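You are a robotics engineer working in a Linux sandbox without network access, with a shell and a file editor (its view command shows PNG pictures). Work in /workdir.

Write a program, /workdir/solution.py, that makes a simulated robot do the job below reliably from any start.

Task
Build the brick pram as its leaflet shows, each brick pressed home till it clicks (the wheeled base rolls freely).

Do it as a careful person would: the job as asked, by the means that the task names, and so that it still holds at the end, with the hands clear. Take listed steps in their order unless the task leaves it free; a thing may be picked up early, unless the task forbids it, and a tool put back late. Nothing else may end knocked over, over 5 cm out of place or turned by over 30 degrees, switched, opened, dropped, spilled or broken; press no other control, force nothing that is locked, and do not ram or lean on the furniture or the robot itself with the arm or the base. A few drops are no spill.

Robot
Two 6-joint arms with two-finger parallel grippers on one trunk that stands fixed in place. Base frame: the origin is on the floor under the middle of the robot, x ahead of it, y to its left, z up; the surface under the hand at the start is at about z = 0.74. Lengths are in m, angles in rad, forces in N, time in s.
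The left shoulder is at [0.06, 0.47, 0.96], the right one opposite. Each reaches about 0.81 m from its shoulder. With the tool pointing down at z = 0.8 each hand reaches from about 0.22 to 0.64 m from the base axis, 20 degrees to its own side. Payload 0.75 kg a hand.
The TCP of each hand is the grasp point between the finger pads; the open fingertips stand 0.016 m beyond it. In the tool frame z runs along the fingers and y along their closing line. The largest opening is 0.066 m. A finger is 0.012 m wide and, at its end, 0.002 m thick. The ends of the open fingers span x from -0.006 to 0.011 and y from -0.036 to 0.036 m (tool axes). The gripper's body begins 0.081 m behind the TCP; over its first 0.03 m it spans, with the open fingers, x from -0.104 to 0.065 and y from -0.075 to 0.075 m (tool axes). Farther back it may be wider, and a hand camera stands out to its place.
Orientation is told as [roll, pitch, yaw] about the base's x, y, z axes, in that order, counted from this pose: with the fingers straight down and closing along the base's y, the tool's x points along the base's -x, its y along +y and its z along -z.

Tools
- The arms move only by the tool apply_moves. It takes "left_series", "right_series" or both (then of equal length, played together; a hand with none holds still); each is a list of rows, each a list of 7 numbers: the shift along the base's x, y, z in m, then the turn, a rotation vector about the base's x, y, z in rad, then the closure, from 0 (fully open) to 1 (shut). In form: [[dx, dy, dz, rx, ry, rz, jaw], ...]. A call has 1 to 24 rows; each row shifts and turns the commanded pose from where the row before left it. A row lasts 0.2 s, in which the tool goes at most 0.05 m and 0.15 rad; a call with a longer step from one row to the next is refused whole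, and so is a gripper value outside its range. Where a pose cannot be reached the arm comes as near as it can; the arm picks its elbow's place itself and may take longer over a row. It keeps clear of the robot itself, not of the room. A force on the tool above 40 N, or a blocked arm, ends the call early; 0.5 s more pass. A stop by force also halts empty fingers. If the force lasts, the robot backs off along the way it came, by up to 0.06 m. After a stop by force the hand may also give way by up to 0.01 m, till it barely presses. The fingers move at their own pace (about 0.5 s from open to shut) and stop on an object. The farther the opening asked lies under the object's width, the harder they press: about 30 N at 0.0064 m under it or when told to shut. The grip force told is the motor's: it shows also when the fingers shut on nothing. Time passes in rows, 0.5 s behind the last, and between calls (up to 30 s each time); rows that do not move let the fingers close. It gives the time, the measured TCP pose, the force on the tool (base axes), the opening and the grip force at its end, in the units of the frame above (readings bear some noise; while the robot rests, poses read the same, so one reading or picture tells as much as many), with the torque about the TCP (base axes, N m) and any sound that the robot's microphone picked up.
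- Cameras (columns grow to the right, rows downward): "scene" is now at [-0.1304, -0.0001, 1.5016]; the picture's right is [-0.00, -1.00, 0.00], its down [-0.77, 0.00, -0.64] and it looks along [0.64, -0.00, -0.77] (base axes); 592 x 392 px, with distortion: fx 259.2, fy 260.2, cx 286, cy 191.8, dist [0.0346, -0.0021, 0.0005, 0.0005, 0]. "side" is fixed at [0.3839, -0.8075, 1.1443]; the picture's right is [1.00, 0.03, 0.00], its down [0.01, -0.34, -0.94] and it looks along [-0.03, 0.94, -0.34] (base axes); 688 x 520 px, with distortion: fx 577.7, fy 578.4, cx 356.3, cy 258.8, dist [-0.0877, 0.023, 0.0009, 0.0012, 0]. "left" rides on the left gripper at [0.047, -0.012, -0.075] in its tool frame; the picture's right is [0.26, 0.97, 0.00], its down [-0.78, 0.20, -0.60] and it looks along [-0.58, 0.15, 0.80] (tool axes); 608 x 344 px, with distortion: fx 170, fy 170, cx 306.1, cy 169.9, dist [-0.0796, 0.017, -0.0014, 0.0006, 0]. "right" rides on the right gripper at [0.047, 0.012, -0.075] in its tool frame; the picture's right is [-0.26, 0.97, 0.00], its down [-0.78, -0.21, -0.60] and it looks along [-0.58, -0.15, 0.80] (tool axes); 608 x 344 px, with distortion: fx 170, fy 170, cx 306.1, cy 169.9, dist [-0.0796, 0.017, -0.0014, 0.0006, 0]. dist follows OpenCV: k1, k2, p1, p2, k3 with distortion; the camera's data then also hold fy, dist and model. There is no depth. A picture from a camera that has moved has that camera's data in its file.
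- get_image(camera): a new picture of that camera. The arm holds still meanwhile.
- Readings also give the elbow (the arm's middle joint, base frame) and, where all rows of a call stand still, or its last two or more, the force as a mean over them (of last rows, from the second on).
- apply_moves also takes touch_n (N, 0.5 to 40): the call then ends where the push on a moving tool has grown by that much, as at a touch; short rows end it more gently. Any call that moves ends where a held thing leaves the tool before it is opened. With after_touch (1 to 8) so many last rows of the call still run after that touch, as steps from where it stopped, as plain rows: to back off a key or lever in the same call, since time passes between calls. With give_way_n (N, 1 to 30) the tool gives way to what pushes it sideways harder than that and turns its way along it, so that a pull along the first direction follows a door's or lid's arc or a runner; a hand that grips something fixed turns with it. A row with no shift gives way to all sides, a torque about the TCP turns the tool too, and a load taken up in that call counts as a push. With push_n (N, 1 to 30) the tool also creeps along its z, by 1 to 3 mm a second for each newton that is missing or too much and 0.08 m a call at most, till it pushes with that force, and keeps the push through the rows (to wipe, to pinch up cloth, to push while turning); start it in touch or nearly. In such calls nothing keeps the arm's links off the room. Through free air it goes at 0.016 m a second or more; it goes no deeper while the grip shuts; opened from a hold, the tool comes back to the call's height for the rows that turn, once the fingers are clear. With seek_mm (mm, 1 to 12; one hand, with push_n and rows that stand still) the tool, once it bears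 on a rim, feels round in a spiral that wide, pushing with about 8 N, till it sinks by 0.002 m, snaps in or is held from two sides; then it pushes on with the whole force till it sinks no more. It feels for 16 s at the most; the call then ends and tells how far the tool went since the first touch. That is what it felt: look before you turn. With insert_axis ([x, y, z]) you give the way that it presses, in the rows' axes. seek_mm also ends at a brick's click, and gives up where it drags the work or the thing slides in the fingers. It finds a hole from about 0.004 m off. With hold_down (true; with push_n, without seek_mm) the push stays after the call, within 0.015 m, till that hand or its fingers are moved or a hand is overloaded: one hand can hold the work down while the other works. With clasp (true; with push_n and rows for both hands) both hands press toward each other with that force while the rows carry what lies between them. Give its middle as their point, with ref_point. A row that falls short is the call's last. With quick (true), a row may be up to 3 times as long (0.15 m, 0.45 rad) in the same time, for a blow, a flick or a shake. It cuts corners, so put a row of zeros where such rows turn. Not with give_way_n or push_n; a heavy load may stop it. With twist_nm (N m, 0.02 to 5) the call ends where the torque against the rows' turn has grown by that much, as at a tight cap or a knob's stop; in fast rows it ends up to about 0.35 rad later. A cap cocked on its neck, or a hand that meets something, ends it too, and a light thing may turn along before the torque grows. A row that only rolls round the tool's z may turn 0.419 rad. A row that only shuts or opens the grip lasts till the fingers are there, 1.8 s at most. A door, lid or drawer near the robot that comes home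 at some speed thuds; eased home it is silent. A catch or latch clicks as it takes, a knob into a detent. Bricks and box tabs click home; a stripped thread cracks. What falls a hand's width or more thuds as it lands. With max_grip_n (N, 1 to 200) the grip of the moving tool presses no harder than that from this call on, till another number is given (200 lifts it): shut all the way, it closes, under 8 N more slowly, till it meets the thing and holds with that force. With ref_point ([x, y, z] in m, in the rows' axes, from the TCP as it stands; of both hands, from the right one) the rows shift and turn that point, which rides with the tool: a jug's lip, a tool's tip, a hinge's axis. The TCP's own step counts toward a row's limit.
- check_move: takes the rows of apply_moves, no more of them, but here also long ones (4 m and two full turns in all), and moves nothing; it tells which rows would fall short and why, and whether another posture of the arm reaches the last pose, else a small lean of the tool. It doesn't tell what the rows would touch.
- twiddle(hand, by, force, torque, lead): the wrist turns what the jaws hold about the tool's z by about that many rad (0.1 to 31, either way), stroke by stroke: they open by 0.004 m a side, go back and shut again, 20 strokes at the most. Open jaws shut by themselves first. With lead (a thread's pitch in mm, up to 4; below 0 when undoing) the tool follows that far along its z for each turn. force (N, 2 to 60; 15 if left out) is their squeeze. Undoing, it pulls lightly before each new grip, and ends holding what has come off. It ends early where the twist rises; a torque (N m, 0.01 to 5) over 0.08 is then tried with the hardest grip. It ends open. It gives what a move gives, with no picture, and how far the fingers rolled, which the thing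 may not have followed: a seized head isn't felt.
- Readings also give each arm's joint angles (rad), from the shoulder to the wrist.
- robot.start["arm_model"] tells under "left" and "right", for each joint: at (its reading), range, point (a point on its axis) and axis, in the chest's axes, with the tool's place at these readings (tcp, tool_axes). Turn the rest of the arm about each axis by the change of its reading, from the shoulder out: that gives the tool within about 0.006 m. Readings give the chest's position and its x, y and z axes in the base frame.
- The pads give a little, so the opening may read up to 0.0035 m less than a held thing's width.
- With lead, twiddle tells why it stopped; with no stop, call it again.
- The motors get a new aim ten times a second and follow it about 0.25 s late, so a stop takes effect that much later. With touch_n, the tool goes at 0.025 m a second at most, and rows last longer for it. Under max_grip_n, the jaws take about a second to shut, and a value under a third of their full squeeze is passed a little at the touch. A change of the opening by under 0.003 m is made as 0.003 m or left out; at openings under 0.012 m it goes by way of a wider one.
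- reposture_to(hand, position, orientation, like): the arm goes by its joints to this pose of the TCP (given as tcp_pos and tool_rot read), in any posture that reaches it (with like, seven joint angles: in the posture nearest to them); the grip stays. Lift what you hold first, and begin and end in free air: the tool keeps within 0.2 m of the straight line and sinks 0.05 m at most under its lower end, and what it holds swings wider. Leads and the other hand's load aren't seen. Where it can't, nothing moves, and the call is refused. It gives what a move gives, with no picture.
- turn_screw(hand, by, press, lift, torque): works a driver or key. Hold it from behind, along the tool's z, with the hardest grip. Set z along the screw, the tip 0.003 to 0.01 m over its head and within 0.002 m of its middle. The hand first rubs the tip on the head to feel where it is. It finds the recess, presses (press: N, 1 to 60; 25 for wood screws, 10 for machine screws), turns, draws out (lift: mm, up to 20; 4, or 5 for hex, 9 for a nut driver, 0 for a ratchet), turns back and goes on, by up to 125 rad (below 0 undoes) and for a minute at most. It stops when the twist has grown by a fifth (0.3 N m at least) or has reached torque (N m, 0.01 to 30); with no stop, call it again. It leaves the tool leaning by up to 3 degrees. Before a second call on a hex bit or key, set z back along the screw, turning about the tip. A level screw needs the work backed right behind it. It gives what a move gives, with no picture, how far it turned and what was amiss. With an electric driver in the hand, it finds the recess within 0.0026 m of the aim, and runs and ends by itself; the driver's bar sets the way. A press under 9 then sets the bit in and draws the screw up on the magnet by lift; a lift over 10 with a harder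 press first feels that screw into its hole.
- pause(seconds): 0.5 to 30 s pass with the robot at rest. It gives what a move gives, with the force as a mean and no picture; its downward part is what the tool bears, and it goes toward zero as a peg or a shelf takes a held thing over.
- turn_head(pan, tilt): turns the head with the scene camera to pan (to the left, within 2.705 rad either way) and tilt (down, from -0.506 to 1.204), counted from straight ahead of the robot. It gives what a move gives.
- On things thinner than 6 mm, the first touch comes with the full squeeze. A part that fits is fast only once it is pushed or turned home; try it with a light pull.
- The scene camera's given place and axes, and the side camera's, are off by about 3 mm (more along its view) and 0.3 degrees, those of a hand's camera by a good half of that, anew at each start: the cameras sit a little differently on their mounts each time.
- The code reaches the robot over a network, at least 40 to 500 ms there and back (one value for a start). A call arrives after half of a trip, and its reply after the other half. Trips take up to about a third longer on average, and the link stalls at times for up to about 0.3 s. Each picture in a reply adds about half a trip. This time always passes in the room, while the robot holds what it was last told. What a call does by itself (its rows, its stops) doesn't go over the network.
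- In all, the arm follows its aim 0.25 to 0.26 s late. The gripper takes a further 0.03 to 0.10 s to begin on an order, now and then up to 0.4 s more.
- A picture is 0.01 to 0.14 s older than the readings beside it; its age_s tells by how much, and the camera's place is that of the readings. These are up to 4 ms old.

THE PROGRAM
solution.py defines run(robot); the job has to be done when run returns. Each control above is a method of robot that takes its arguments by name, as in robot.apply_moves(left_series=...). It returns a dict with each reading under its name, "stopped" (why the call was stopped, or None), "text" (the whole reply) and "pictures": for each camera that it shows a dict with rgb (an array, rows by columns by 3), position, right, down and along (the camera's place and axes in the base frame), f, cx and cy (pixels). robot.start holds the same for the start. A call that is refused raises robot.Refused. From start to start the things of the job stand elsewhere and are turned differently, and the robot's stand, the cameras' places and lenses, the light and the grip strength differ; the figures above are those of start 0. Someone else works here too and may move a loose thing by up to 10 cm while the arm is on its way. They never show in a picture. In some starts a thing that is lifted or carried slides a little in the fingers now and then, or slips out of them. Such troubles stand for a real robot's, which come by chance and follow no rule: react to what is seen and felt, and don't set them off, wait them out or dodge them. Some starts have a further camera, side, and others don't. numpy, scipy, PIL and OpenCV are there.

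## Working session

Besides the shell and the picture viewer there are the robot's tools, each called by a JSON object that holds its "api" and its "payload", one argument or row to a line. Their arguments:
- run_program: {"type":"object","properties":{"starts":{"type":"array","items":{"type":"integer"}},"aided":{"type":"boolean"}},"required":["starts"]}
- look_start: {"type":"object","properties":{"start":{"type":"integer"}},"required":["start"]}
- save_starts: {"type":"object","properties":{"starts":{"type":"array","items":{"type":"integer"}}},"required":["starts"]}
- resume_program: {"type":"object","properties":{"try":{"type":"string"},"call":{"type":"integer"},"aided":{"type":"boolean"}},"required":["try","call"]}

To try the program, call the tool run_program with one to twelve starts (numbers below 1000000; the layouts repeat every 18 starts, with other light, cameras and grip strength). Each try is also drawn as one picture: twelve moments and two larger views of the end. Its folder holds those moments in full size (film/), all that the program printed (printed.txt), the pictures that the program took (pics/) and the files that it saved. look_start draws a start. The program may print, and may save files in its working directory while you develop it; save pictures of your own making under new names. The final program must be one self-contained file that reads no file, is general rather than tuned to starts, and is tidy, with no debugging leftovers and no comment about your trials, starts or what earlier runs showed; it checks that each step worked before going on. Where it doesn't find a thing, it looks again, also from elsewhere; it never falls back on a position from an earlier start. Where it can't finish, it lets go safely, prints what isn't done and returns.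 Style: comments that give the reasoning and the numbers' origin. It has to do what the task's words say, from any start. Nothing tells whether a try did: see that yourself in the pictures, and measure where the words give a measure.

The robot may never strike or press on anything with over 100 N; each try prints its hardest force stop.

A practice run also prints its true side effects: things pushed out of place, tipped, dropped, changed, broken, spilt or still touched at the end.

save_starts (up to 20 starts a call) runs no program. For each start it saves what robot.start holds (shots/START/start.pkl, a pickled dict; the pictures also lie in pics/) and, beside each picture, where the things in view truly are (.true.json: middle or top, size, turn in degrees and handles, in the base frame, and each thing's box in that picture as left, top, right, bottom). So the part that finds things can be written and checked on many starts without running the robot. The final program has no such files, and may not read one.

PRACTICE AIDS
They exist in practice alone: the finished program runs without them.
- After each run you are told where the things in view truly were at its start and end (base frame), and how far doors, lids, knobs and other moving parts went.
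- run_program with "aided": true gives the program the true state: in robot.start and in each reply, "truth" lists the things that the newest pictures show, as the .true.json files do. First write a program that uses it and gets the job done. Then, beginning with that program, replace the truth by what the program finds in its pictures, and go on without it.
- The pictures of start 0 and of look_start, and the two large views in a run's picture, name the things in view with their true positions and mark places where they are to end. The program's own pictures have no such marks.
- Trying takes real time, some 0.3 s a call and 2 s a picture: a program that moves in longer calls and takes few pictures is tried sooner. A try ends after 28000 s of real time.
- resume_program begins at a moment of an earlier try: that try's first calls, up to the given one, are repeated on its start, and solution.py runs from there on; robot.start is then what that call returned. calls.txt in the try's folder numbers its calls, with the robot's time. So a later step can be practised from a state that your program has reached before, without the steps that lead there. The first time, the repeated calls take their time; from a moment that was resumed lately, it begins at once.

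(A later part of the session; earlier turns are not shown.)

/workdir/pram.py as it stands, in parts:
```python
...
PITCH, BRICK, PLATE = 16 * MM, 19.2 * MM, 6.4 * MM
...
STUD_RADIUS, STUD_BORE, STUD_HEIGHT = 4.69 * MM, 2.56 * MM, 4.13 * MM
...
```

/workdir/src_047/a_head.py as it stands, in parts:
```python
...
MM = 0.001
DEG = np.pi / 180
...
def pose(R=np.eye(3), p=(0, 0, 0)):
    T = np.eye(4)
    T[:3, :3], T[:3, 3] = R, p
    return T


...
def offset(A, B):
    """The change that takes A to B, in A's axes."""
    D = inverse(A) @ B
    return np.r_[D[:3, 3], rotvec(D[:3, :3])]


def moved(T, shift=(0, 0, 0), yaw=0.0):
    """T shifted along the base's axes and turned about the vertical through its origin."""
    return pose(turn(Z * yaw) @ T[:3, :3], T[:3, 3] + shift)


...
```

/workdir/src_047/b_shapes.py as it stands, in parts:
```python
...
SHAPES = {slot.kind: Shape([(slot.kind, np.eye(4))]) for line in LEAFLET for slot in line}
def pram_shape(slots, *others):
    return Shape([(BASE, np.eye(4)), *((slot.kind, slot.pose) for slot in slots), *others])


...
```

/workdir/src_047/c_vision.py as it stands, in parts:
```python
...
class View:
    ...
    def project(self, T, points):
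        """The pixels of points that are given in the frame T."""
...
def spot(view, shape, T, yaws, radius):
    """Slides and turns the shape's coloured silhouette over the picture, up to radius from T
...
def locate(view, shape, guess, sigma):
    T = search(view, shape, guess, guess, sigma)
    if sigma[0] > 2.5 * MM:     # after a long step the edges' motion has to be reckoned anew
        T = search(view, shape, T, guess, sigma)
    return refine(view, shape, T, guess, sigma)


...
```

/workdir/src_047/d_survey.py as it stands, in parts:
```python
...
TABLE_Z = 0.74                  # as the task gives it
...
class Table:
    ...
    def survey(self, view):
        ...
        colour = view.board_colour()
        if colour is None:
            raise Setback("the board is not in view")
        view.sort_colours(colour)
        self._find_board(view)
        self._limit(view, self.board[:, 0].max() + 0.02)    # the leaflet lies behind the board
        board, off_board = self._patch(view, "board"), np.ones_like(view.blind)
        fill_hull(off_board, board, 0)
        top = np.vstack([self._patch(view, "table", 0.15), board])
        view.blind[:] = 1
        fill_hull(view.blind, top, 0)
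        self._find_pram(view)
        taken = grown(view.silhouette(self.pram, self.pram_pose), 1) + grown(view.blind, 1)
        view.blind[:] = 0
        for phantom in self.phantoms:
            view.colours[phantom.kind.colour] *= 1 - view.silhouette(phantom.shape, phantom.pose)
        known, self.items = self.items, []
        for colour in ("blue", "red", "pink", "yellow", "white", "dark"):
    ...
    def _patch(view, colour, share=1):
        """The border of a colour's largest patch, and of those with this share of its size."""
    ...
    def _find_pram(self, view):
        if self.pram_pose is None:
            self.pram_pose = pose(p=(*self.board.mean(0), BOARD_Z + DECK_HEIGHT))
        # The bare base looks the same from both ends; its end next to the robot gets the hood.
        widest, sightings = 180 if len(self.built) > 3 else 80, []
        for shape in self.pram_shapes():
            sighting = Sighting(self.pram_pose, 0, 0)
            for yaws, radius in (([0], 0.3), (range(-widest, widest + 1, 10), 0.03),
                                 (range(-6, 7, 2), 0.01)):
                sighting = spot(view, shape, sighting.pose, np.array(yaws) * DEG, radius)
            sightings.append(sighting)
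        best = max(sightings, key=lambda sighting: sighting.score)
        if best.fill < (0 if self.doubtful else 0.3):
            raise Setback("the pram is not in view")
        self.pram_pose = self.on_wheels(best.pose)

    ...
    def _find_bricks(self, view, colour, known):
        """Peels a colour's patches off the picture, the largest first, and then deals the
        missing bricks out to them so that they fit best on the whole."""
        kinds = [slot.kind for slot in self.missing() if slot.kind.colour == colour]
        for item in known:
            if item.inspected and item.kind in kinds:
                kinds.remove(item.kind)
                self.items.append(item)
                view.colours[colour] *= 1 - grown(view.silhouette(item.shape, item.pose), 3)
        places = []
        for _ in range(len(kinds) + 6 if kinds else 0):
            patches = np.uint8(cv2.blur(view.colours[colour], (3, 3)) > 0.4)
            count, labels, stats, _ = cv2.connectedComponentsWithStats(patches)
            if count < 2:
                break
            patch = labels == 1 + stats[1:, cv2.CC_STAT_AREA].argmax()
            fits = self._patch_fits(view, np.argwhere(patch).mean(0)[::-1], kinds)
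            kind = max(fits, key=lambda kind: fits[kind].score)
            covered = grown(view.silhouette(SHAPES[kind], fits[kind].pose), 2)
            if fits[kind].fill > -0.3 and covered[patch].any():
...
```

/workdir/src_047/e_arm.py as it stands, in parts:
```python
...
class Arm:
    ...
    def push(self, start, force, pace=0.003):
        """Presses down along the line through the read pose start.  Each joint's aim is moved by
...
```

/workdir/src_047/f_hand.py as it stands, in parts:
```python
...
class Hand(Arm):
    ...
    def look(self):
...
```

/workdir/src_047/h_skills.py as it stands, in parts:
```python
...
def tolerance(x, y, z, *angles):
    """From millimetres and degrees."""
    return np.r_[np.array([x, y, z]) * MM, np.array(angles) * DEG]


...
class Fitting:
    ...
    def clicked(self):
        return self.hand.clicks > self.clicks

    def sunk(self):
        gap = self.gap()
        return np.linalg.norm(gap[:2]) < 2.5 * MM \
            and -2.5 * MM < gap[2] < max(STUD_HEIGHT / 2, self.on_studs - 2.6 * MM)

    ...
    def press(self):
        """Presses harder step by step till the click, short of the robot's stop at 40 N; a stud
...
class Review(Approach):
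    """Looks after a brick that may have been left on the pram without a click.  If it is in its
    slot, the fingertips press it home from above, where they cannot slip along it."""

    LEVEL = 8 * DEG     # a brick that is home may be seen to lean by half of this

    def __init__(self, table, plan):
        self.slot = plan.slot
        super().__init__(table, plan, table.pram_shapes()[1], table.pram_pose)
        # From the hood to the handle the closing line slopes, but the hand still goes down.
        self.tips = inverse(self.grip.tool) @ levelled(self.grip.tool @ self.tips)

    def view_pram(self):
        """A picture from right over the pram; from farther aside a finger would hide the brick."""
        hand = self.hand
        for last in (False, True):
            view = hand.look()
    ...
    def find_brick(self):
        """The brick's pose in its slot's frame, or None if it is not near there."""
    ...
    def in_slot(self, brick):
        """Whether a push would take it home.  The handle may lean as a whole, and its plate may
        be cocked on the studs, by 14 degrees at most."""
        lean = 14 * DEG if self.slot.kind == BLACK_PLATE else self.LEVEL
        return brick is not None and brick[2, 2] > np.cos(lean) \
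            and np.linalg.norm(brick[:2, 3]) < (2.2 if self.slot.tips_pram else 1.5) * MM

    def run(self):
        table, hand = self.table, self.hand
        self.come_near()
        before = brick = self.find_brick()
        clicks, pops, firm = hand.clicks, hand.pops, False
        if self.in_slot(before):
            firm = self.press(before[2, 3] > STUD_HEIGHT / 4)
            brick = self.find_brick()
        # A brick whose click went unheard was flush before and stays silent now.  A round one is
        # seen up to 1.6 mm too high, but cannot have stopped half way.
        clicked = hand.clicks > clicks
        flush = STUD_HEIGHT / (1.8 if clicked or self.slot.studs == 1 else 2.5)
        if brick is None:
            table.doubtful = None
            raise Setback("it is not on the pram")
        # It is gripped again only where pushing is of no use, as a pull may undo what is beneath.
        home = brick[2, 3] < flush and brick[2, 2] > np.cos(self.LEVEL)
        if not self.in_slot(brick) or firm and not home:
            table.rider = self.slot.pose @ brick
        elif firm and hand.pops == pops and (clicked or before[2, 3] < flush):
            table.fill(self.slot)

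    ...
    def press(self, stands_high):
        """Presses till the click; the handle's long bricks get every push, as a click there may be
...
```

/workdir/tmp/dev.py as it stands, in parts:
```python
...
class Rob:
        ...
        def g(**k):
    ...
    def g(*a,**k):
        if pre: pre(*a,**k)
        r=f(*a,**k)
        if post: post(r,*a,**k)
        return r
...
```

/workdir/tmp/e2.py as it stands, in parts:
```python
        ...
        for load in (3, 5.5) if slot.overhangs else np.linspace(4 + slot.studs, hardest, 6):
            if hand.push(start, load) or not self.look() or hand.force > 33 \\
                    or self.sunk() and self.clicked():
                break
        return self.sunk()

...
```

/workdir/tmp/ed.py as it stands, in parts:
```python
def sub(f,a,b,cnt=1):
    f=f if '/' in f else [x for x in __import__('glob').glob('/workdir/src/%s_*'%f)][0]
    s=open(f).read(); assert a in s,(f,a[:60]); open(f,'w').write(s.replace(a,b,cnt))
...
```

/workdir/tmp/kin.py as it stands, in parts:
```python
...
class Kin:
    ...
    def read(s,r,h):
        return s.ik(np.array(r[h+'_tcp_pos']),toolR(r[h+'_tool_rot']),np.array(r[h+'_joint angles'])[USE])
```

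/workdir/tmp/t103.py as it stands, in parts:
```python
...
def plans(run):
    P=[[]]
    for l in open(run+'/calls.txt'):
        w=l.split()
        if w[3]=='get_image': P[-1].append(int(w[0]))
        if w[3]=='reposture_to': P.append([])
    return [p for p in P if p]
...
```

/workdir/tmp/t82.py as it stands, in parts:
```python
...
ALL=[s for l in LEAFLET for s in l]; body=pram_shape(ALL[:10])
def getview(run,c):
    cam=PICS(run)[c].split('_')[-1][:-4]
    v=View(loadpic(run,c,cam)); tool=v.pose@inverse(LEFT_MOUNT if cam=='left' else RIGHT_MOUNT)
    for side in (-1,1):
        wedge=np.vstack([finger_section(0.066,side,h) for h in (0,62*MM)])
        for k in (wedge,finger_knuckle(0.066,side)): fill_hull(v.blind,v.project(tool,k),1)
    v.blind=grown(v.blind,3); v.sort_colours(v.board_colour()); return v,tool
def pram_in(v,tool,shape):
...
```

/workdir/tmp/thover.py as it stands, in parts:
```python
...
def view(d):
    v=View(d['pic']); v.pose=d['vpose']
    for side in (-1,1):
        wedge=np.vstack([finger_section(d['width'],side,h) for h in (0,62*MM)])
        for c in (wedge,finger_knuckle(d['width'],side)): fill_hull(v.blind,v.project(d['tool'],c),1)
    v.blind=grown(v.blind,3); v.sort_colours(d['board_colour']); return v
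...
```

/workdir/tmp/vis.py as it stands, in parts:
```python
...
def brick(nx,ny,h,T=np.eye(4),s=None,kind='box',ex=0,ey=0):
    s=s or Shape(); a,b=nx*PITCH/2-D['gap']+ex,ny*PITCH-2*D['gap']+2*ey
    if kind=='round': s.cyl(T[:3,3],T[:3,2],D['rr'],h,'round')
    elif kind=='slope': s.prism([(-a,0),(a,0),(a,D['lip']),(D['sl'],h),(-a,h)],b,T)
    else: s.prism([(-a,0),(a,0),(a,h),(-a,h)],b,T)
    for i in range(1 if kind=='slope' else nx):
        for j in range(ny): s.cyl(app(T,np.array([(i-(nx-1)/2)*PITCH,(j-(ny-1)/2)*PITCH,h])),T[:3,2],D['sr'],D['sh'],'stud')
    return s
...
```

```bash
cd /workdir; cat mkdev.sh; cat tmp/ed.py; cat tmp/tid2.py; cat > tmp/t104.py <<'E'
import sys,time; sys.path.insert(0,'/workdir/tmp')
from t82 import *
from t103 import plans
from multiprocessing import Pool
cv2.setNumThreads(1)
L={'046_start84':(1014,1402),'046_start85':(891,981),'046_start86':(961,1075),'046_start87':(1020,1105),'046_start88':(820,940),'046_start89':(925,996),'046_start90':(1329,1428),'046_start94':(1268,1330),
'047_start100':(1066,1151),'047_start103':(1078,1164),'047_start107':(1111,1171),'047_start115':(1064,1123),'047_start92':(1197,1269),'047_start93':(939,1000),'047_start95':(817,876),'047_start96':(868,929),'047_start98':(1068,1233),'047_start99':(970,1032)}
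def job(r):
    run='runs/'+r; line=r
    for n,last in zip((13,14),L[r]):
      p=[p for p in plans(run) if p[-1]==last][0]
      for c in (p[1],last):
        try:
            v,tool=getview(run,c); s,g=pram_in(v,tool,pram_shape(ALL[:n])); sl=ALL[n-1]
            v.screens=[(pram_shape(ALL[:n-1]),g,0)]
            b=locate(v,SHAPES[sl.kind],moved(g@sl.pose,Z*2*MM),tolerance(0.5,0.5,2.5,1,1,1)); o=offset(g@sl.pose,b)
            b=locate(v,SHAPES[sl.kind],b,tolerance(0.5,0.5,2.5,4,1,1)); o2=offset(g@sl.pose,b)
            line+=' | z %4.1f r %4.1f (%4.1f %4.1f)'%(o[2]/MM,o[3]/DEG,o2[2]/MM,o2[3]/DEG)
        except Exception as e: line+=' | -'
    return line
if __name__=='__main__':
    print(ALL[12].pose,ALL[13].pose)
    with Pool(2) as p:
        for o in p.imap(job,list(L)): print(o,flush=True)
E
OMP_NUM_THREADS=1 OPENBLAS_NUM_THREADS=1 timeout 400 python3 tmp/t104.py
```

```text
# solution.py = pram.py + logging, self-contained
cd /workdir; sh build.sh
python3 - "$@" <<'P'
import re,sys
d=open('tmp/dev.py').read()
d=d[:d.index('def hover(')]
d=d.replace("sys.path.insert(0,'/workdir'); sys.path.insert(0,'/workdir/tmp')\n","").replace("import numpy as np, pram\nfrom pram import *\n","class _G:\n    def __getattr__(s,n): return globals()[n]\n    def __setattr__(s,n,v): globals()[n]=v\npram=_G()\n")
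d=d.replace("def run(robot,","def devrun(robot,").replace("import tsurvey;","sys.path.insert(0,'/workdir/tmp'); import tsurvey;")
args=sys.argv[1] if len(sys.argv)>1 else "max_setbacks=12"
open('solution.py','w').write(open('pram.py').read()+"\n\n"+d+"\ndef run(robot): devrun(robot,%s)\n"%args)
P
def sub(f,a,b,cnt=1):
    f=f if '/' in f else [x for x in __import__('glob').glob('/workdir/src/%s_*'%f)][0]
    s=open(f).read(); assert a in s,(f,a[:60]); open(f,'w').write(s.replace(a,b,cnt))
def between(f,a,b,new):
    f=f if '/' in f else [x for x in __import__('glob').glob('/workdir/src/%s_*'%f)][0]
    s=open(f).read(); i=s.index(a); j=s.index(b,i+1) if b else len(s); open(f,'w').write(s[:i]+new+s[j:])
import sys,time; sys.path.insert(0,'/workdir/tmp')
from t82 import *
import pram
def first_looks(run):
    """first hand picture after the scene pictures"""
    m=PICS(run); cs=sorted(m); return [b for a,b in zip(cs,cs[1:]) if 'scene' in m[a] and 'scene' not in m[b]]
def test(run,c,kind=BLACK_PLATE,dz=0,verbose=True):
    v,tool=getview(run,c); p=apply(tool,TIP)
    g=spot(v,SHAPES[kind],pose(p=(p[0],p[1],BOARD_Z+dz)),np.arange(0,180,10)*DEG,0.04)
    it=Item(kind,g.pose); log=[]
    s0=pram.support
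    def sup(view,shape,T,*a):
        r=s0(view,shape,T,*a)
        if not a: log.append((T,r))
        return r
    c0=pram.count_studs
    def cs(view,shape,T):
        T=c0(view,shape,T)
        try:
            f=s0(view,shape,T); h=s0(view,shape,T,[STUD_HOLE]); col=spot(view,shape,T,[0],MM)
            if verbose: print('    up',T[2,:3].round(2),'z %.1f'%((apply(T,Z*kind.height/2)[2]-BOARD_Z)/MM),'n',len(f),'mean %.2f sum %.1f'%(f.mean(),(f-0.6).sum()),'holes %d %.2f'%(len(h),h.mean() if len(h) else -1),'col %.0f %.2f'%(col.score,col.fill))
        except Setback: pass
        return T
    pram.count_studs=cs
    fit=identify(v,it,[kind],BOARD_Z+dz,4*DEG); pram.count_studs=c0
    print(run,c,'fill %.2f'%g.fill,'->',fit and fit[1][2,:3].round(2),flush=True)
if __name__=='__main__':
    np.set_printoptions(precision=2)
    for a in sys.argv[1:]:
        r,c=a.split(':'); test(glob.glob('runs/%s'%r.replace('s','_start'))[0],int(c))
[[1.  0.  0.  0. ]
 [0.  1.  0.  0. ]
 [0.  0.  1.  0.1]
 [0.  0.  0.  1. ]] [[1.  0.  0.  0. ]
 [0.  1.  0.  0. ]
 [0.  0.  1.  0.1]
 [0.  0.  0.  1. ]]
046_start84 | z  2.2 r -0.3 ( 2.1 -0.4) | z  0.1 r  0.1 ( 0.1  0.1) | z  3.2 r -0.4 ( 3.2 -0.6) | z  0.0 r  0.1 (-0.0  0.2)
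046_start85 | z  2.7 r -0.1 ( 2.7 -0.2) | z  0.6 r -0.1 ( 0.5 -0.1) | z  2.6 r -0.2 ( 2.7 -0.5) | z  0.1 r -0.1 (-0.1 -0.4)
046_start86 | z  0.7 r -0.5 ( 0.9 -0.9) | z -0.1 r  0.1 (-0.1  0.2) | z  2.9 r -0.2 ( 2.9 -0.2) | z -0.2 r -0.2 (-0.2 -0.3)
046_start87 | z  1.5 r  0.2 ( 1.5  0.3) | z  0.2 r  0.1 ( 0.0  0.1) | z  1.2 r -0.1 ( 1.2 -0.2) | z -0.2 r -0.0 (-1.1 -0.4)
046_start88 | z  1.7 r  0.3 ( 1.7  0.3) | z  0.1 r  0.1 (-0.1  0.1) | z  0.8 r -0.2 ( 0.0 -0.2) | z -0.3 r -0.1 (-1.3 -0.6)
046_start89 | z  2.2 r  0.3 ( 2.3  0.3) | z  0.5 r  0.1 ( 0.5 -0.0) | z  2.3 r -0.0 ( 2.5 -0.2) | z  0.2 r -0.1 ( 0.1 -0.3)
046_start90 | z  0.1 r -0.1 ( 0.1 -0.1) | z  0.1 r -0.1 ( 0.1  0.0) | z  1.9 r  0.1 ( 1.9  0.5) | z -0.1 r  0.1 (-0.7  0.4)
046_start94 | z  2.4 r  0.2 ( 2.6  0.5) | z  0.6 r -0.1 ( 0.5 -0.0) | z  3.1 r -0.0 ( 3.1 -0.1) | z  0.4 r  0.1 ( 0.4  0.4)
047_start100 | z  2.5 r  1.0 ( 2.5  1.2) | z  0.1 r  0.0 ( 0.1 -0.0) | z  2.2 r -0.4 ( 2.1 -0.9) | z  0.1 r -0.0 (-0.3 -0.4)
047_start103 | z  1.1 r -0.4 ( 1.0 -1.0) | z  1.6 r -0.5 ( 1.6 -1.1) | z  3.7 r  0.1 ( 3.6  0.8) | z  1.6 r  0.0 ( 1.6 -0.1)
047_start107 | z  2.8 r  0.2 ( 2.6  0.1) | z  0.1 r -0.1 (-0.0 -0.1) | z  1.8 r -0.1 ( 1.7 -0.2) | z  0.2 r -0.1 (-0.3 -0.6)
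047_start115 | z  1.1 r  0.1 ( 1.1  0.2) | z  0.4 r -0.1 ( 0.3 -0.3) | z  2.8 r -0.0 ( 2.6 -0.2) | z  0.4 r -0.1 ( 0.1 -0.4)
047_start92 | z  0.1 r -0.1 ( 0.1 -0.2) | z  0.0 r -0.1 (-0.0 -0.2) | z  2.6 r -0.4 ( 2.5 -1.1) | z  0.5 r -0.2 ( 0.3 -0.7)
047_start93 | z  0.6 r  0.1 ( 0.5  0.2) | z  0.6 r -0.0 ( 0.4 -0.0) | z  3.0 r  0.0 ( 3.1  0.0) | z  0.7 r -0.1 ( 0.6 -0.4)
047_start95 | z  2.4 r -0.0 ( 2.4 -0.1) | z -0.0 r -0.0 (-0.1 -0.0) | z  1.9 r -0.2 ( 1.6 -0.4) | z -0.0 r  0.1 (-0.6  0.0)
047_start96 | z  0.3 r -0.1 ( 0.2 -0.2) | z  0.1 r -0.1 (-0.0 -0.2) | z  1.9 r  0.0 ( 2.0  0.2) | z  0.1 r -0.0 (-0.4 -0.0)
047_start98 | z  2.0 r -0.3 ( 2.0 -0.4) | z  0.1 r -0.0 (-0.1 -0.0) | z  2.4 r -0.4 ( 2.3 -1.1) | z  0.0 r -0.1 (-0.3 -0.4)
047_start99 | z  1.7 r -0.8 ( 1.7 -1.0) | z -0.0 r -0.1 (-0.1 -0.2) | z  3.0 r -0.1 ( 3.0 -0.1) | z  0.0 r -0.1 (-0.1 -0.1)
```

```bash
cd /workdir; ls runs/047_start103/film | tail -5; python3 - <<'E'
import cv2
im=cv2.imread('runs/047_start103/film.png'); print(im.shape)
cv2.imwrite('tmp/b.png',cv2.resize(im[600:],None,fx=1.5,fy=1.5,interpolation=cv2.INTER_CUBIC))
E
cat tmp/dev.py | head -80
```

```text
07_882s.png
08_1070s.png
09_1200s.png
10_1345s.png
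11_1455s.png
(1000, 1280, 3)
"""dev wrapper: logging around pram.py"""
import sys,pickle,time,traceback,builtins
sys.path.insert(0,'/workdir'); sys.path.insert(0,'/workdir/tmp')
import numpy as np, pram
from pram import *
np.set_printoptions(precision=2,suppress=True,linewidth=220)
LOG=[]; TR=None; CNT=dict(move=0,pic=0,calls=0); STATE={}
def tr(*a): builtins.print(*a,file=TR,flush=True)
def f6(d): return ' '.join('%6.2f'%x for x in np.r_[d[:3]*1e3,d[3:]/DEG])
class Rob:
    def __init__(s,r): s.r=r; s.start=r.start; s.Refused=r.Refused
    def __getattr__(s,n):
        f=getattr(s.r,n)
        def g(**k):
            r=f(**k); CNT['calls']+=1
            if n=='get_image':
                if r.get('heard') or r['text']!='taken': tr('     !!PIC',CNT['calls'],r['text'][:100])
                CNT['pic']+=1; STATE['pic']=r['pictures'][k['camera']]; STATE['truth']=r.get('truth'); STATE['cam']=k['camera']
            else:
                CNT['move']+=1
                ex=[l for l in r['text'].split('\n') if l.strip() and not l.startswith(('left_','right_','chest','head','clock','stops so far','left joints','right joints'))]
                if ex: tr('     !!',CNT['calls'],n,ex)
            STATE['clock']=r.get('clock',STATE.get('clock'))
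            return r
        return g
def wrap(cls,name,pre=None,post=None):
    f=getattr(cls,name)
    def g(*a,**k):
        if pre: pre(*a,**k)
        r=f(*a,**k)
        if post: post(r,*a,**k)
        return r
    setattr(cls,name,g)
def keyof(shape):
    for k,v in SHAPES.items():
        if v is shape: return k.name
    return 'pram' if shape.patches else 'fingers'
_loc=pram.locate
def locate(view,shape,guess,sigma,*a,**k):
    T=_loc(view,shape,guess,sigma,*a,**k)
    STATE['sup_'+('pram' if keyof(shape)=='pram' else 'brick')]=sup=support(view,shape,T).mean() if shape.patches else 0
    LOG.append(('loc',dict(sup=sup,call=CNT['calls'],cam=STATE['cam'],key=keyof(shape),built=[(x.kind.name,x.pose) for x in STATE['B'].table.built],guess=guess,sigma=sigma,T=T,vpose=view.pose,screens=[(keyof(a),b,c) for a,b,c in view.screens],width=STATE.get('w'),tool=STATE.get('tool'))))
    return T
pram.locate=locate
def prelook(h): STATE['w']=h.width; STATE['tool']=h.tool
def postlook(v,h): LOG.append(('look',dict(call=CNT['calls'],side=h.side,angles=h.angles,aim=h.aim,read=h.read_pose,lean=h.lean,bias=h.bias,mount=h.mount,width=h.width,truth=STATE['truth'])))
wrap(Hand,'look',prelook,postlook)
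wrap(Hand,'register',post=lambda r,h,seen,exp,level=True,axes=0:LOG.append(('reg',dict(call=CNT['calls'],side=h.side,angles=h.angles,aim=h.aim,read=h.read_pose,lean=h.lean,bias=h.bias,level=level,T=r,phase=STATE.get('phase')))))
wrap(Hand,'_calibrate',post=lambda r,h,v:tr('   mount',h.side,f6(h.mount_errors[-1])))
def ptrim(h,miss,resp,tol): STATE['q']=h.angles
_step=Arm.step
def step(h,c):
    q=h.angles; _step(h,c); LOG.append(('step',dict(call=CNT['calls'],side=h.side,want=c,got=h.angles-q,learnt=h.learnt.copy(),J=h.jacobian))); tr('       step',' '.join('%5.1f/%5.1f'%(a*1e3,b*1e3) if a else '     .     ' for a,b in zip(c,h.angles-q)))
Arm.step=step
wrap(Hand,'sink',pre=lambda h,g,c,d,sw=0:tr('       sink %.1f swing %.1f'%(d*1e3,sw*1e3)))
wrap(Arm,'push',post=lambda r,h,s,f,*a,**k:tr('       push',f,'read %.1f'%h.force,'drift %.1f %.1f %.1f'%tuple((h.read_pose[:3,3]-s[:3,3])*1e3)))
wrap(Arm,'urge',post=lambda r,h,j,a:tr('       urge',j,'%.1f'%(a*1e3)))
def psight(r,p,height,again=True):
    if again: tr('    %d pick'%CNT['calls'],f6(offset(p.goal(),p.hand.tool@p.tips)),' lean %.1f %.1f'%tuple(rotvec(p.hand.lean)[:2]/DEG),'sup %.2f'%STATE['sup_pram' if keyof(p.shape)=='pram' else 'sup_brick'])
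wrap(Approach,'sight',post=psight)
wrap(Approach,'come_near',post=lambda r,p:tr('    %d near'%CNT['calls'],'entry %.1f'%(p.grip.entry*1e3),'level',p.level,' lean',rotvec(p.hand.lean)/DEG,'bias',p.hand.bias*1e3))
def truthline():
    T=STATE['truth'] or []; b=[t for t in T if 'base' in t['name']]
    return ' T '+' '.join('%d/%d'%(round(t['foot_top_z'][0]*1e3),t['tilt']) for t in T if 'base' in t['name'] or ('yellow' in t['name'] or 'black' in t['name']) and t['centre'][2]>0.81) if any('yellow' in t['name'] and t['centre'][2]>0.81 for t in T) else ''
def plook(r,f,*a,**k): LOG.append(('gap',dict(call=CNT['calls'],slot=(f.slot.kind.name,f.slot.pose),square=f.square,gap=f.gap(),clicks=f.hand.clicks,load=f.hand.effort,side=f.hand.side))); tr('    %d gap '%CNT['calls'],f6(f.gap()),'load %4.1f'%f.hand.effort,' held',f6(offset(inverse(f.grip.tool),f.hand.held)),' tip %.1f %.1f'%tuple(rotvec(f.pram_pose[:3,:3])[:2]/DEG),truthline(),'sup %.2f %.2f'%(STATE['sup_brick'],STATE['sup_pram']))
wrap(Fitting,'look',post=plook); wrap(Fitting,'come_near',post=plook)
for _n in ('line_up','slide','lift','press'): wrap(Fitting,_n,post=lambda r,f,*a,_n=_n,**k:tr('   ',_n,'->',r))
wrap(Fitting,'touch',post=lambda r,f:r or tr('    touch -> False'))
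wrap(Review,'find_brick',post=lambda r,f:tr('   %d find_brick'%CNT['calls'],None if r is None else f6(offset(np.eye(4),r))))
wrap(Fitting,'run',pre=lambda f:STATE.update(phase='fit')); wrap(Pickup,'run',pre=lambda f:STATE.update(phase='pick'))
def pplan(B,plan):
    T=plan.goal@plan.grip.tool
    tr('== call %d real %.0fs: %s %s -> %s tilt %d camside %s stretch %d'%(CNT['calls'],time.time()-STATE['t0'],plan.hand.side,getattr(plan.item,'kind',BASE).name,plan.slot and plan.slot.pose[:3,3]*1e3,round(plan.grip.tilt/DEG),T[:2,0].round(1),plan.hand.stretch(T)*1e3))
wrap(Builder,'carry_out',pre=pplan)
def psurvey(r,B):
    t=B.table; pickle.dump((LOG,),open('log.pkl','wb'))
    pickle.dump(dict(v=2,built=[[(i,j) for i,l in enumerate(LEAFLET) for j,x in enumerate(l) if x is b][0] for b in t.built],pram_pose=t.pram_pose,doubt=[(i,j) for i,l in enumerate(LEAFLET) for j,x in enumerate(l) if x is t.doubtful],hands=[{k:getattr(h,k) for k in('lean','bias','aim','mount','mount_errors','learnt','closure','board_colour')} for h in B.hands]),open('state_%d.pkl'%CNT['calls'],'wb'))
    if STATE['truth']:
        import tsurvey; tr('  survey',CNT['calls'],tsurvey.check(t,STATE['truth']))
    else: tr('  survey',CNT['calls'],len(t.items),'/',len(t.missing()),t.pram_pose[:2,3]*1e3)
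```

View /workdir/tmp/b.png

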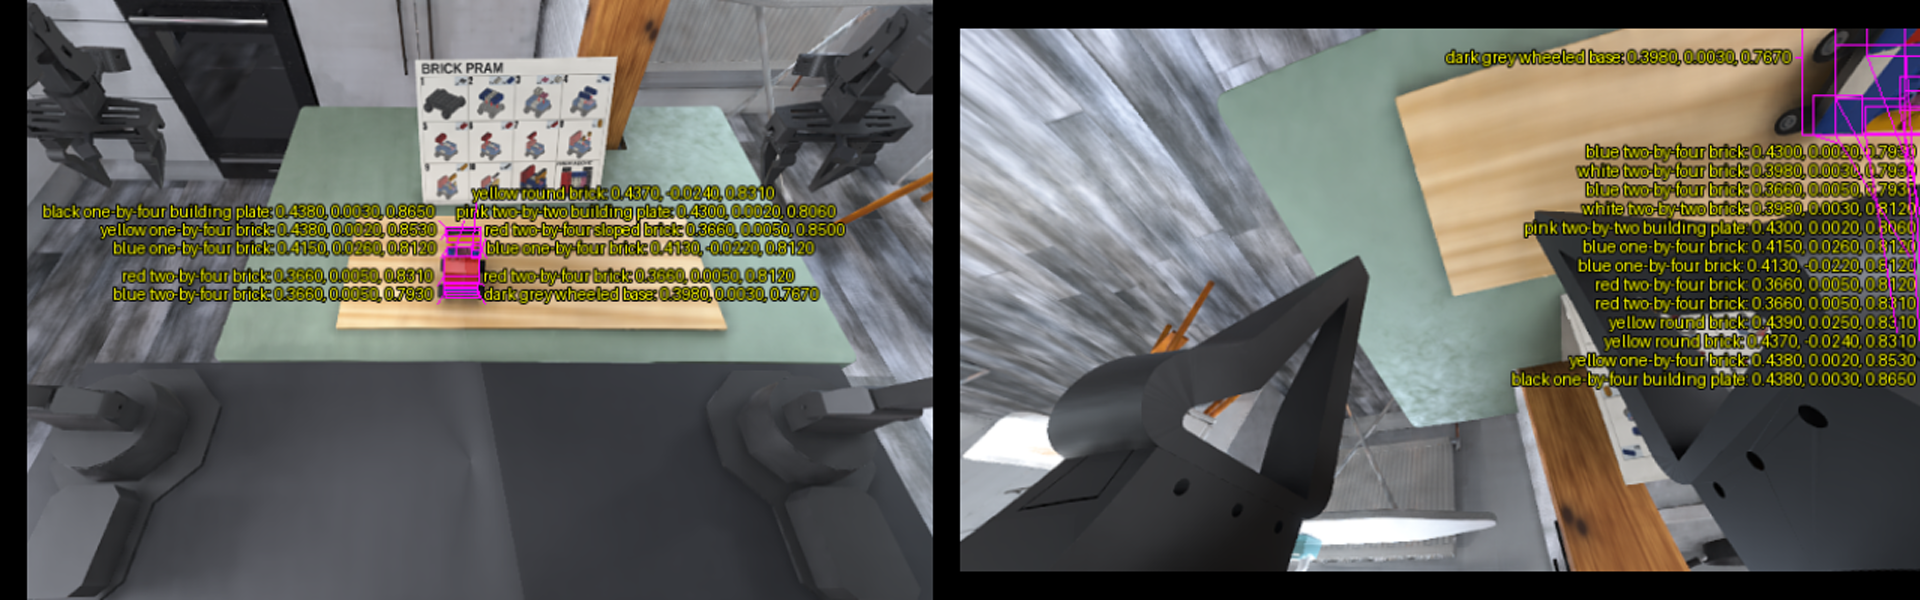

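```bash
cd /workdir; sed -n 80,140p tmp/dev.py; python3 - <<'E'
import sys; sys.path.insert(0,'tmp')
from ed import *
sub('d','''        top = np.vstack([self._patch(view, "table", 0.15), board])
''','''        # Sunlight can wash the table's green out, so its top is taken to reach at least as far
        # beside the board as someone may move a brick.
        beside = [(x, y + side * 0.12, TABLE_Z) for x, y in self.board for side in (-1, 1)]
        top = np.vstack([self._patch(view, "table", 0.15), view.project(np.eye(4), beside)])
''')
sub('d','''        if best.fill < (0 if self.doubtful else 0.3):
''','''        if best.fill < 0:
''')
sub('d','''                self.items.append(item)
                view.colours''','''                self.items.append(item)
                # It is put right on its patch, or what is left of that would pass for a brick.
                sighting = spot(view, item.shape, item.pose, [0], 0.03)
                item.pose = sighting.pose if sighting.fill > 0.5 else item.pose
                view.colours''')
sub('h','''            if hand.push(start, load) or not self.look() or hand.force > 33 \\
                    or self.sunk() and (self.clicked() or slot.over_wheels):
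                break
''','''            stopped = hand.push(start, load)
            if hand.read_pose[2, 3] < start[2, 3] - 12 * MM and not slot.overhangs:
                return True     # deeper than studs and flex allow: the pads have slid down it
            if stopped or not self.look() or hand.force > 33 \\
                    or self.sunk() and (self.clicked() or slot.over_wheels):
                break
''')
E
grep -n "def apply" -A4 src/a_head.py; grep -n "def offset" -A6 src/a_head.py; sed -n 1,110p src/b_shapes.py
```

```text
    else: tr('  survey',CNT['calls'],len(t.items),'/',len(t.missing()),t.pram_pose[:2,3]*1e3)
wrap(Builder,'survey',post=psurvey)
def run(robot,stop_after=99,max_setbacks=None,resume=None,tilts=None,doubt=None):
    global TR
    TR=open('trace.txt','w'); STATE['t0']=time.time(); STATE['truth']=None
    if max_setbacks: pram.MOST_PLANS=max_setbacks
    def pr(*a):
        tr('>>',*a)
        if not str(a[0]).startswith('Fitted'): builtins.print(CNT['calls'],*a)
    pram.print=pr
    B=STATE['B']=Builder(Rob(robot))
    if tilts:
        rnd=np.random.default_rng(int(abs(robot.start['left_tcp_pos'][0])*1e4))
        def retilt(p):
            t=list(pram.TILTS); x=rnd.choice(tilts)*DEG; t.sort(key=lambda a:abs(a-x)); pram.TILTS[:]=t
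        wrap(Planner,'next_plan',pre=retilt)
    if resume=='auto':
        import glob; resume=None; c=robot.start.get('clock',0); best=0.8
        for f in glob.glob('/workdir/runs/*/state_*.pkl') if c>1 else []:
            n=int(f.split('_')[-1][:-4]); R=f.rsplit('/',1)[0]
            try: l=[l for l in open(R+'/calls.txt') if l.split()[0]==str(n)][0]
            except Exception: continue
            if abs(float(l.split()[1])-c)<best: best=abs(float(l.split()[1])-c); resume=f
        builtins.print('resume',resume and resume[13:])
    if resume:
        S=pickle.load(open(resume,'rb')); CNT['calls']=int(resume.split('_')[-1][:-4])
        old=lambda i,j:(i,j) if S.get('v') else {(0,0):(1,0),(1,0):(2,0),(1,1):(0,0)}.get((i,j),(i+1,j))
        S['built']=[old(*x) for x in S['built']]; S['doubt']=[old(*x) for x in S.get('doubt',[])]
        for i,j in S['built']: B.table.fill(LEAFLET[i][j])
        B.table.pram_pose=S['pram_pose']
        for i,j in doubt or S.get('doubt',[]): B.table.doubtful=LEAFLET[i][j]
        for h,d in zip(B.hands,S['hands']): h.__dict__.update(d)
    class Done(Exception): pass
    def chk(b):
        if len(b.table.built)>=stop_after: raise Done
    wrap(Builder,'survey',pre=chk)
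    try: B.run()
    except Done: pass
    except Exception: tr(traceback.format_exc()); builtins.print(traceback.format_exc()[-250:])
    finally:
        pickle.dump((LOG,),open('log.pkl','wb')); builtins.print('built',len(B.table.built),CNT,'%.0fs'%(time.time()-STATE['t0']))

def hover(robot):
    """hover over every item and keep what inspect would get"""
    global TR
    TR=open('trace.txt','w'); STATE['t0']=time.time(); STATE['truth']=None
    B=STATE['B']=Builder(Rob(robot)); B.robot.turn_head(pan=0.0,tilt=0.98); B.survey(); out=[]; truth0=STATE['truth']; scene=STATE['pic']
    t=B.table; rnd=np.random.default_rng(int(abs(robot.start['left_tcp_pos'][0])*1e4))
    for item in list(t.items):
        slots=[s for s in t.missing() if s.kind==item.kind]
        keep=t.pram_pose; plan=None
        P=[Plan(B.planner._cost(h,item.kind,g._replace(tool=same@g.tool),item.pose,item.pose),h,item,g._replace(tool=same@g.tool),item.pose,slots[0]) for h in B.hands for g in slot_grips(slots[0]) for same in symmetries(item.kind)]
        P=[p._replace(cost=p.cost+rnd.random()*0.12) for p in P if p.cost is not None]
        plan=B.planner._first_sound(P)
        if plan is None: builtins.print('no plan',item.kind.name); continue
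        pk=Pickup(t,plan); h=plan.hand
        near=pk.goal(pk.grip.entry+0.03)@inverse(pk.tips)
        try:
            if not h.parked: h.rise(0.04)
            h.travel(moved(near,Z*0.03),near); v=h.look()
        except Setback as e: builtins.print(e); continue
60:def apply(T, points):
61-    return points @ T[:3, :3].T + T[:3, 3]
62-
63-
64-def nudged(T, change):
69:def offset(A, B):
70-    """The change that takes A to B, in A's axes."""
71-    D = inverse(A) @ B
72-    return np.r_[D[:3, 3], rotvec(D[:3, :3])]
73-
74-
75-def moved(T, shift=(0, 0, 0), yaw=0.0):
# ---------------------------------------------------------------------------------------------
# The bricks and the leaflet.  All sizes were measured on the set, in close pictures.
# A brick's frame lies in the middle of its underside, x across it and y along it.  The pram's
# frame lies in the middle of the base's deck, x from the hood to the handle.
# ---------------------------------------------------------------------------------------------

PITCH, BRICK, PLATE = 16 * MM, 19.2 * MM, 6.4 * MM
SEAM = 0.26 * MM                        # a brick's side stands this far inside the stud grid
STUD_RADIUS, STUD_BORE, STUD_HEIGHT = 4.69 * MM, 2.56 * MM, 4.13 * MM
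ROUND_RADIUS, SLOPE_LIP = 7.62 * MM, 6.2 * MM
DECK_HEIGHT, DECK_THICKNESS = 32 * MM, 9.96 * MM
WHEEL_AT = np.array([32.9, 33.9, -17.9]) * MM       # middle of a wheel's inner face
WHEEL_RADIUS, WHEEL_WIDTH = 13.7 * MM, 12.2 * MM
TREADS = np.array([(i * WHEEL_AT[0], j * (WHEEL_AT[1] + WHEEL_WIDTH / 2), -DECK_HEIGHT)
                   for i in (-1, 1) for j in (-1, 1)])      # where the wheels touch the ground

Kind = namedtuple("Kind", "name colour across along height form")
BASE = Kind("wheeled base", "dark", 6, 4, DECK_THICKNESS, "base")
WHITE_2X4 = Kind("white 2x4", "white", 2, 4, BRICK, "box")
BLUE_2X4 = Kind("blue 2x4", "blue", 2, 4, BRICK, "box")
PINK_PLATE = Kind("pink 2x2 plate", "pink", 2, 2, PLATE, "box")
WHITE_2X2 = Kind("white 2x2", "white", 2, 2, BRICK, "box")
BLUE_1X4 = Kind("blue 1x4", "blue", 1, 4, BRICK, "box")
RED_2X4 = Kind("red 2x4", "red", 2, 4, BRICK, "box")
RED_SLOPE = Kind("red slope", "red", 2, 4, BRICK, "slope")
YELLOW_ROUND = Kind("yellow round", "yellow", 1, 1, BRICK, "round")
YELLOW_1X4 = Kind("yellow 1x4", "yellow", 1, 4, BRICK, "box")
BLACK_PLATE = Kind("black 1x4 plate", "dark", 1, 4, PLATE, "box")


class Slot:
    """A brick's place on the pram.

    row, column: of its middle, in studs from the hood's right corner; layer: bricks under it.
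    closing: the pram's axis along which the fingers close, so that they miss the neighbours.
    berth: the side (x, y) to keep to on the way down, away from those neighbours.
    abuts: the neighbour toward the handle is tall enough to guide the brick.
    studs: how many enter it, if not all that could.
    """

    def __init__(self, step, kind, row, column, layer, yaw, closing, berth=(0, 0), abuts=False,
                 studs=None):
        self.step, self.kind, self.closing, self.berth = step, kind, closing, np.array(berth)
        self.abuts, self.studs = abuts, studs or kind.across * kind.along
        self.pose = pose(turn(Z * yaw * DEG),
                         ((row - 2.5) * PITCH, (column - 1.5) * PITCH, layer * BRICK))
        self.extent = np.abs(self.pose[:2, :2]) @ (kind.across, kind.along)     # in studs
        # A brick that is one stud wide between the fingers shows little of how it leans there.
        self.slim = self.extent @ (1 - closing[:2]) < 1.5
        # The handle stands beyond the rear axle, where a push of 5 to 11 N tips the pram and
        # shoots it off.  A gripped round brick holds it level; the long ones hold too weakly.
        self.overhangs = self.pose[0, 3] > WHEEL_AT[0]
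        self.tips_pram = self.overhangs and self.studs > 1
        # Pads that slid down this brick would jam between it and the wheels.
        self.over_wheels = layer == 0 and closing[1] and row != 2.5

    def __str__(self):
        return f"{self.kind.name} of step {self.step}"


# The leaflet; its step 1 is the bare base.  The slots of one line may be filled in either order.
# A step is built from the handle's end, so no brick goes down between two others, and a hand
# that leans toward the robot leans away from the neighbour.  Where there is room the fingers
# close along x: then the pram cannot tip about the pads.
LEAFLET = [
    [Slot(2, BLUE_2X4, 4.5, 1.5, 0, 0, X)],
    [Slot(2, WHITE_2X4, 2.5, 1.5, 0, 0, Y, (-1, 0), abuts=True)],
    [Slot(2, BLUE_2X4, 0.5, 1.5, 0, 0, Y, (-1, 0), abuts=True)],
    [Slot(3, PINK_PLATE, 4.5, 1.5, 1, 0, X)],
    [Slot(3, WHITE_2X2, 2.5, 1.5, 1, 0, Y, (-1, 0))],
    [Slot(4, BLUE_1X4, 3.5, 0, 1, 90, X, (0, -1)), Slot(4, BLUE_1X4, 3.5, 3, 1, 90, X, (0, 1))],
    [Slot(5, RED_2X4, 0.5, 1.5, 1, 0, Y, (-1, 0), abuts=True)],
    [Slot(6, RED_2X4, 0.5, 1.5, 2, 0, X)],
    [Slot(7, RED_SLOPE, 0.5, 1.5, 3, 180, Y)],
    [Slot(8, YELLOW_ROUND, 5, 0, 2, 0, X), Slot(8, YELLOW_ROUND, 5, 3, 2, 0, X)],
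    [Slot(9, YELLOW_1X4, 5, 1.5, 3, 0, X, studs=2)],
    [Slot(10, BLACK_PLATE, 5, 1.5, 4, 0, X)],
]
HOOD_STUD = np.array([-1.5 * PITCH, 0, 4 * BRICK + STUD_HEIGHT])    # amid the slope's stud tops

LINE, STUD_RIM, STUD_HOLE, CURVE = range(4)         # sorts of edge


def half_size(kind):
    if kind.form == "round":
        return np.array([ROUND_RADIUS, ROUND_RADIUS, kind.height / 2])
    return np.array([kind.across * PITCH / 2 - SEAM, kind.along * PITCH / 2 - SEAM,
                     kind.height / 2])


class Shape:
    """Bricks as prisms and cylinders: their edges, what they hide and the room they take."""

    def __init__(self, parts=()):
        self.lines = []         # (end, end)
        self.prisms = []        # the planes of each, pointing outward
        self.cylinders = []     # (foot, axis, radius, length, is a stud)
        self.patches = []       # (colour, corners) of each convex piece
        studs = [stud for kind, T in parts for stud in self._add(kind, T)]
        if studs:
            feet, axes = np.array(studs).transpose(1, 0, 2)
            bare = self.distance(feet + axes * STUD_HEIGHT / 2) > 0
            self.cylinders += [(foot, axis, STUD_RADIUS, STUD_HEIGHT, True)
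                               for foot, axis in zip(feet[bare], axes[bare])]

    def _add(self, kind, T):
        """Adds a part's body and gives its studs."""
        a, b, _ = half_size(kind)
        h = kind.height
        if kind.form == "base":
```

```bash
cd /workdir; python3 - <<'E'
import sys; sys.path.insert(0,'tmp')
from ed import *
sub('h','''    LEVEL = 8 * DEG     # a brick that is home may be seen to lean by half of this
''','''    LEVEL = 8 * DEG     # a brick that is home may be seen to lean by half of this
    # The handle's long bricks are seen 0.7 mm high at most when they are home, and about 1.6 mm
    # when one end is.
    HANDLE_FLUSH = 1.1 * MM
''')
sub('h','''            brick = self.find_brick()
        # A brick whose click''','''            brick = self.find_brick()
        if self.slot.tips_pram and brick is not None:
            for end in (1, -1) if brick[2, 1] > 0 else (-1, 1):     # the higher one first
                if firm and self.in_slot(brick) and brick[2, 3] > self.HANDLE_FLUSH:
                    firm = self.press_end(end)
                    brick = self.find_brick()
        # A brick whose click''')
sub('h','''        flush = STUD_HEIGHT / (1.8 if clicked or self.slot.studs == 1 else 2.5)
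''','''        flush = self.HANDLE_FLUSH if self.slot.tips_pram \\
            else STUD_HEIGHT / (1.8 if clicked or self.slot.studs == 1 else 2.5)
''')
s=open('src/h_skills.py').read().rstrip('\n')
s+='''

    def press_end(self, end):
        """Presses a long brick of the handle at one end.  The hand is shifted by whole studs, till
        the fingertip's low corner bears on the outermost."""
        middle = self.grip
        stud = -np.sign(middle.tool[2, 0] * middle.tool[1, 0]) * PITCH / 2
        self.grip = middle._replace(tool=moved(middle.tool, Y * (end * 1.5 * PITCH - stud)))
        firm = self.press(stands_high=True)
        self.grip = middle
        return firm


'''
open('src/h_skills.py','w').write(s)
import pickle,numpy as np
sys.path.insert(0,'.')
import pram
ids=[(i,j) for i,l in enumerate(pram.LEAFLET) for j,_ in enumerate(l)]
pickle.dump(dict(v=2,built=ids[:12],pram_pose=pram.pose(p=(0.398,0.003,pram.BOARD_Z+pram.DECK_HEIGHT)),doubt=[ids[12]],hands=[{},{}]),open('tmp/state_1057.pkl','wb'))
E
sed -n 75,80p src/a_head.py; sh mkdev.sh "max_setbacks=6,resume='/workdir/tmp/state_1057.pkl'"; tail -2 solution.py; cat tmp/tcmp.py
```

```text
def moved(T, shift=(0, 0, 0), yaw=0.0):
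    """T shifted along the base's axes and turned about the vertical through its origin."""
    return pose(turn(Z * yaw) @ T[:3, :3], T[:3, 3] + shift)


def levelled(T, up=Z):

def run(robot): devrun(robot,max_setbacks=6,resume='/workdir/tmp/state_1057.pkl')
import sys,time; sys.path.insert(0,'/workdir/tmp')
from ov import *
from builtins import print
import old046 as old, pram as new
np.set_printoptions(precision=3,suppress=True)
for run in sorted(glob.glob('runs/04[4-6]_start*'))[int(sys.argv[1])::2]:
    m=PICS(run); sc=[c for c in sorted(m) if 'scene' in m[c]]; out=[]
    s=int(run.split('start')[1])%18
    tr=[x['centre'] for cam in ('scene','side','left','right') if glob.glob(f'shots/{s}/pics/000_{cam}.true.json') for x in json.load(open(f'shots/{s}/pics/000_{cam}.true.json'))['things'] if 'black' in x['name']][:1]
    for mod in (old,new):
        t=mod.Table(); t.survey(mod.View(loadpic(run,sc[0],'scene')))
        p=[i.pose[:2,3] for i in t.items if i.kind.colour=='dark']
        out.append('%3.0f'%(np.linalg.norm(p[0]-tr[0][:2])*1e3) if p else ' --')
    print(run[5:],*out,end=' | ',flush=True)
```

{"api": "resume_program", "payload": {
  "try": "047_start103",
  "call": 1057,
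  "aided": true
}}

```text
start 103: the program ran to its end; ended at 1874 s after 408 calls; force stops 0; side effects: none; picture: runs/048_start103/film.png
truly, at the start (base frame, m): dark grey wheeled base middle [0.46, -0.13, 0.767], turned 0.0 degrees; blue two-by-four brick middle [0.398, -0.481, 0.761], turned 78.0 degrees; white two-by-four brick middle [0.377, 0.092, 0.761], turned 91.0 degrees; blue two-by-four brick middle [0.441, 0.062, 0.761], turned 93.0 degrees; white two-by-two brick middle [0.443, 0.21, 0.761], turned 94.0 degrees; pink two-by-two building plate middle [0.446, 0.143, 0.754], turned 86.0 degrees; blue one-by-four brick middle [0.32, -0.398, 0.761], turned 87.0 degrees; blue one-by-four brick middle [0.319, -0.302, 0.761], turned 91.0 degrees; red two-by-four brick middle [0.446, -0.298, 0.761], turned 91.0 degrees; red two-by-four brick middle [0.38, 0.191, 0.761], turned 91.0 degrees; red two-by-four sloped brick middle [0.378, -0.301, 0.761], turned 2.0 degrees; yellow round brick middle [0.323, 0.22, 0.761], turned -91.0 degrees; yellow round brick middle [0.367, -0.574, 0.752], turned -89.0 degrees; yellow one-by-four brick middle [0.319, 0.042, 0.761], turned 90.0 degrees; black one-by-four building plate middle [0.321, 0.144, 0.754], turned -92.0 degrees; toy wheel middle [0.427, -0.09, 0.763], turned to 0.0 degrees (shut 0.0, open 360.0)
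truly, at the end (base frame, m): dark grey wheeled base middle [0.385, 0.056, 0.767], turned 2.0 degrees; blue two-by-four brick middle [0.417, 0.058, 0.793], turned 92.0 degrees; white two-by-four brick middle [0.385, 0.056, 0.793], turned 92.0 degrees; blue two-by-four brick middle [0.353, 0.055, 0.793], turned 92.0 degrees; white two-by-two brick middle [0.385, 0.056, 0.812], turned 92.0 degrees; pink two-by-two building plate middle [0.417, 0.058, 0.805], turned 92.0 degrees; blue one-by-four brick middle [0.4, 0.081, 0.812], turned 2.0 degrees; blue one-by-four brick middle [0.402, 0.033, 0.812], turned -178.0 degrees; red two-by-four brick middle [0.353, 0.055, 0.812], turned 92.0 degrees; red two-by-four brick middle [0.353, 0.055, 0.831], turned 92.0 degrees; red two-by-four sloped brick middle [0.353, 0.055, 0.85], turned -178.0 degrees; yellow round brick middle [0.266, 0.166, 0.748], turned -76.0 degrees; yellow round brick middle [0.426, 0.033, 0.831], turned -80.0 degrees; yellow one-by-four brick middle [0.255, 0.138, 0.748], turned 110.0 degrees; black one-by-four building plate middle [0.243, 0.133, 0.748], turned -70.0 degrees
truly, parts that move: toy wheel turns from 0 (shut) to 360 (open) degrees: 0 at the start, -270.5 to 312.5 on the way, 50.2 at the end
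1229 Setback at the yellow 1x4 of step 9: it is not where it was.
1375 Setback at the black 1x4 plate of step 10: the pram has rolled away.
1387 Setback at the black 1x4 plate of step 10: it is no longer where it was.
1401 Setback at the black 1x4 plate of step 10: from close by it is a black 1x4 plate that lies otherwise.
1413 Setback at the black 1x4 plate of step 10: it is no longer where it was.
1465 Not fitted: black 1x4 plate of step 10
built 13 {'move': 309, 'pic': 99, 'calls': 1465} 1029s
```

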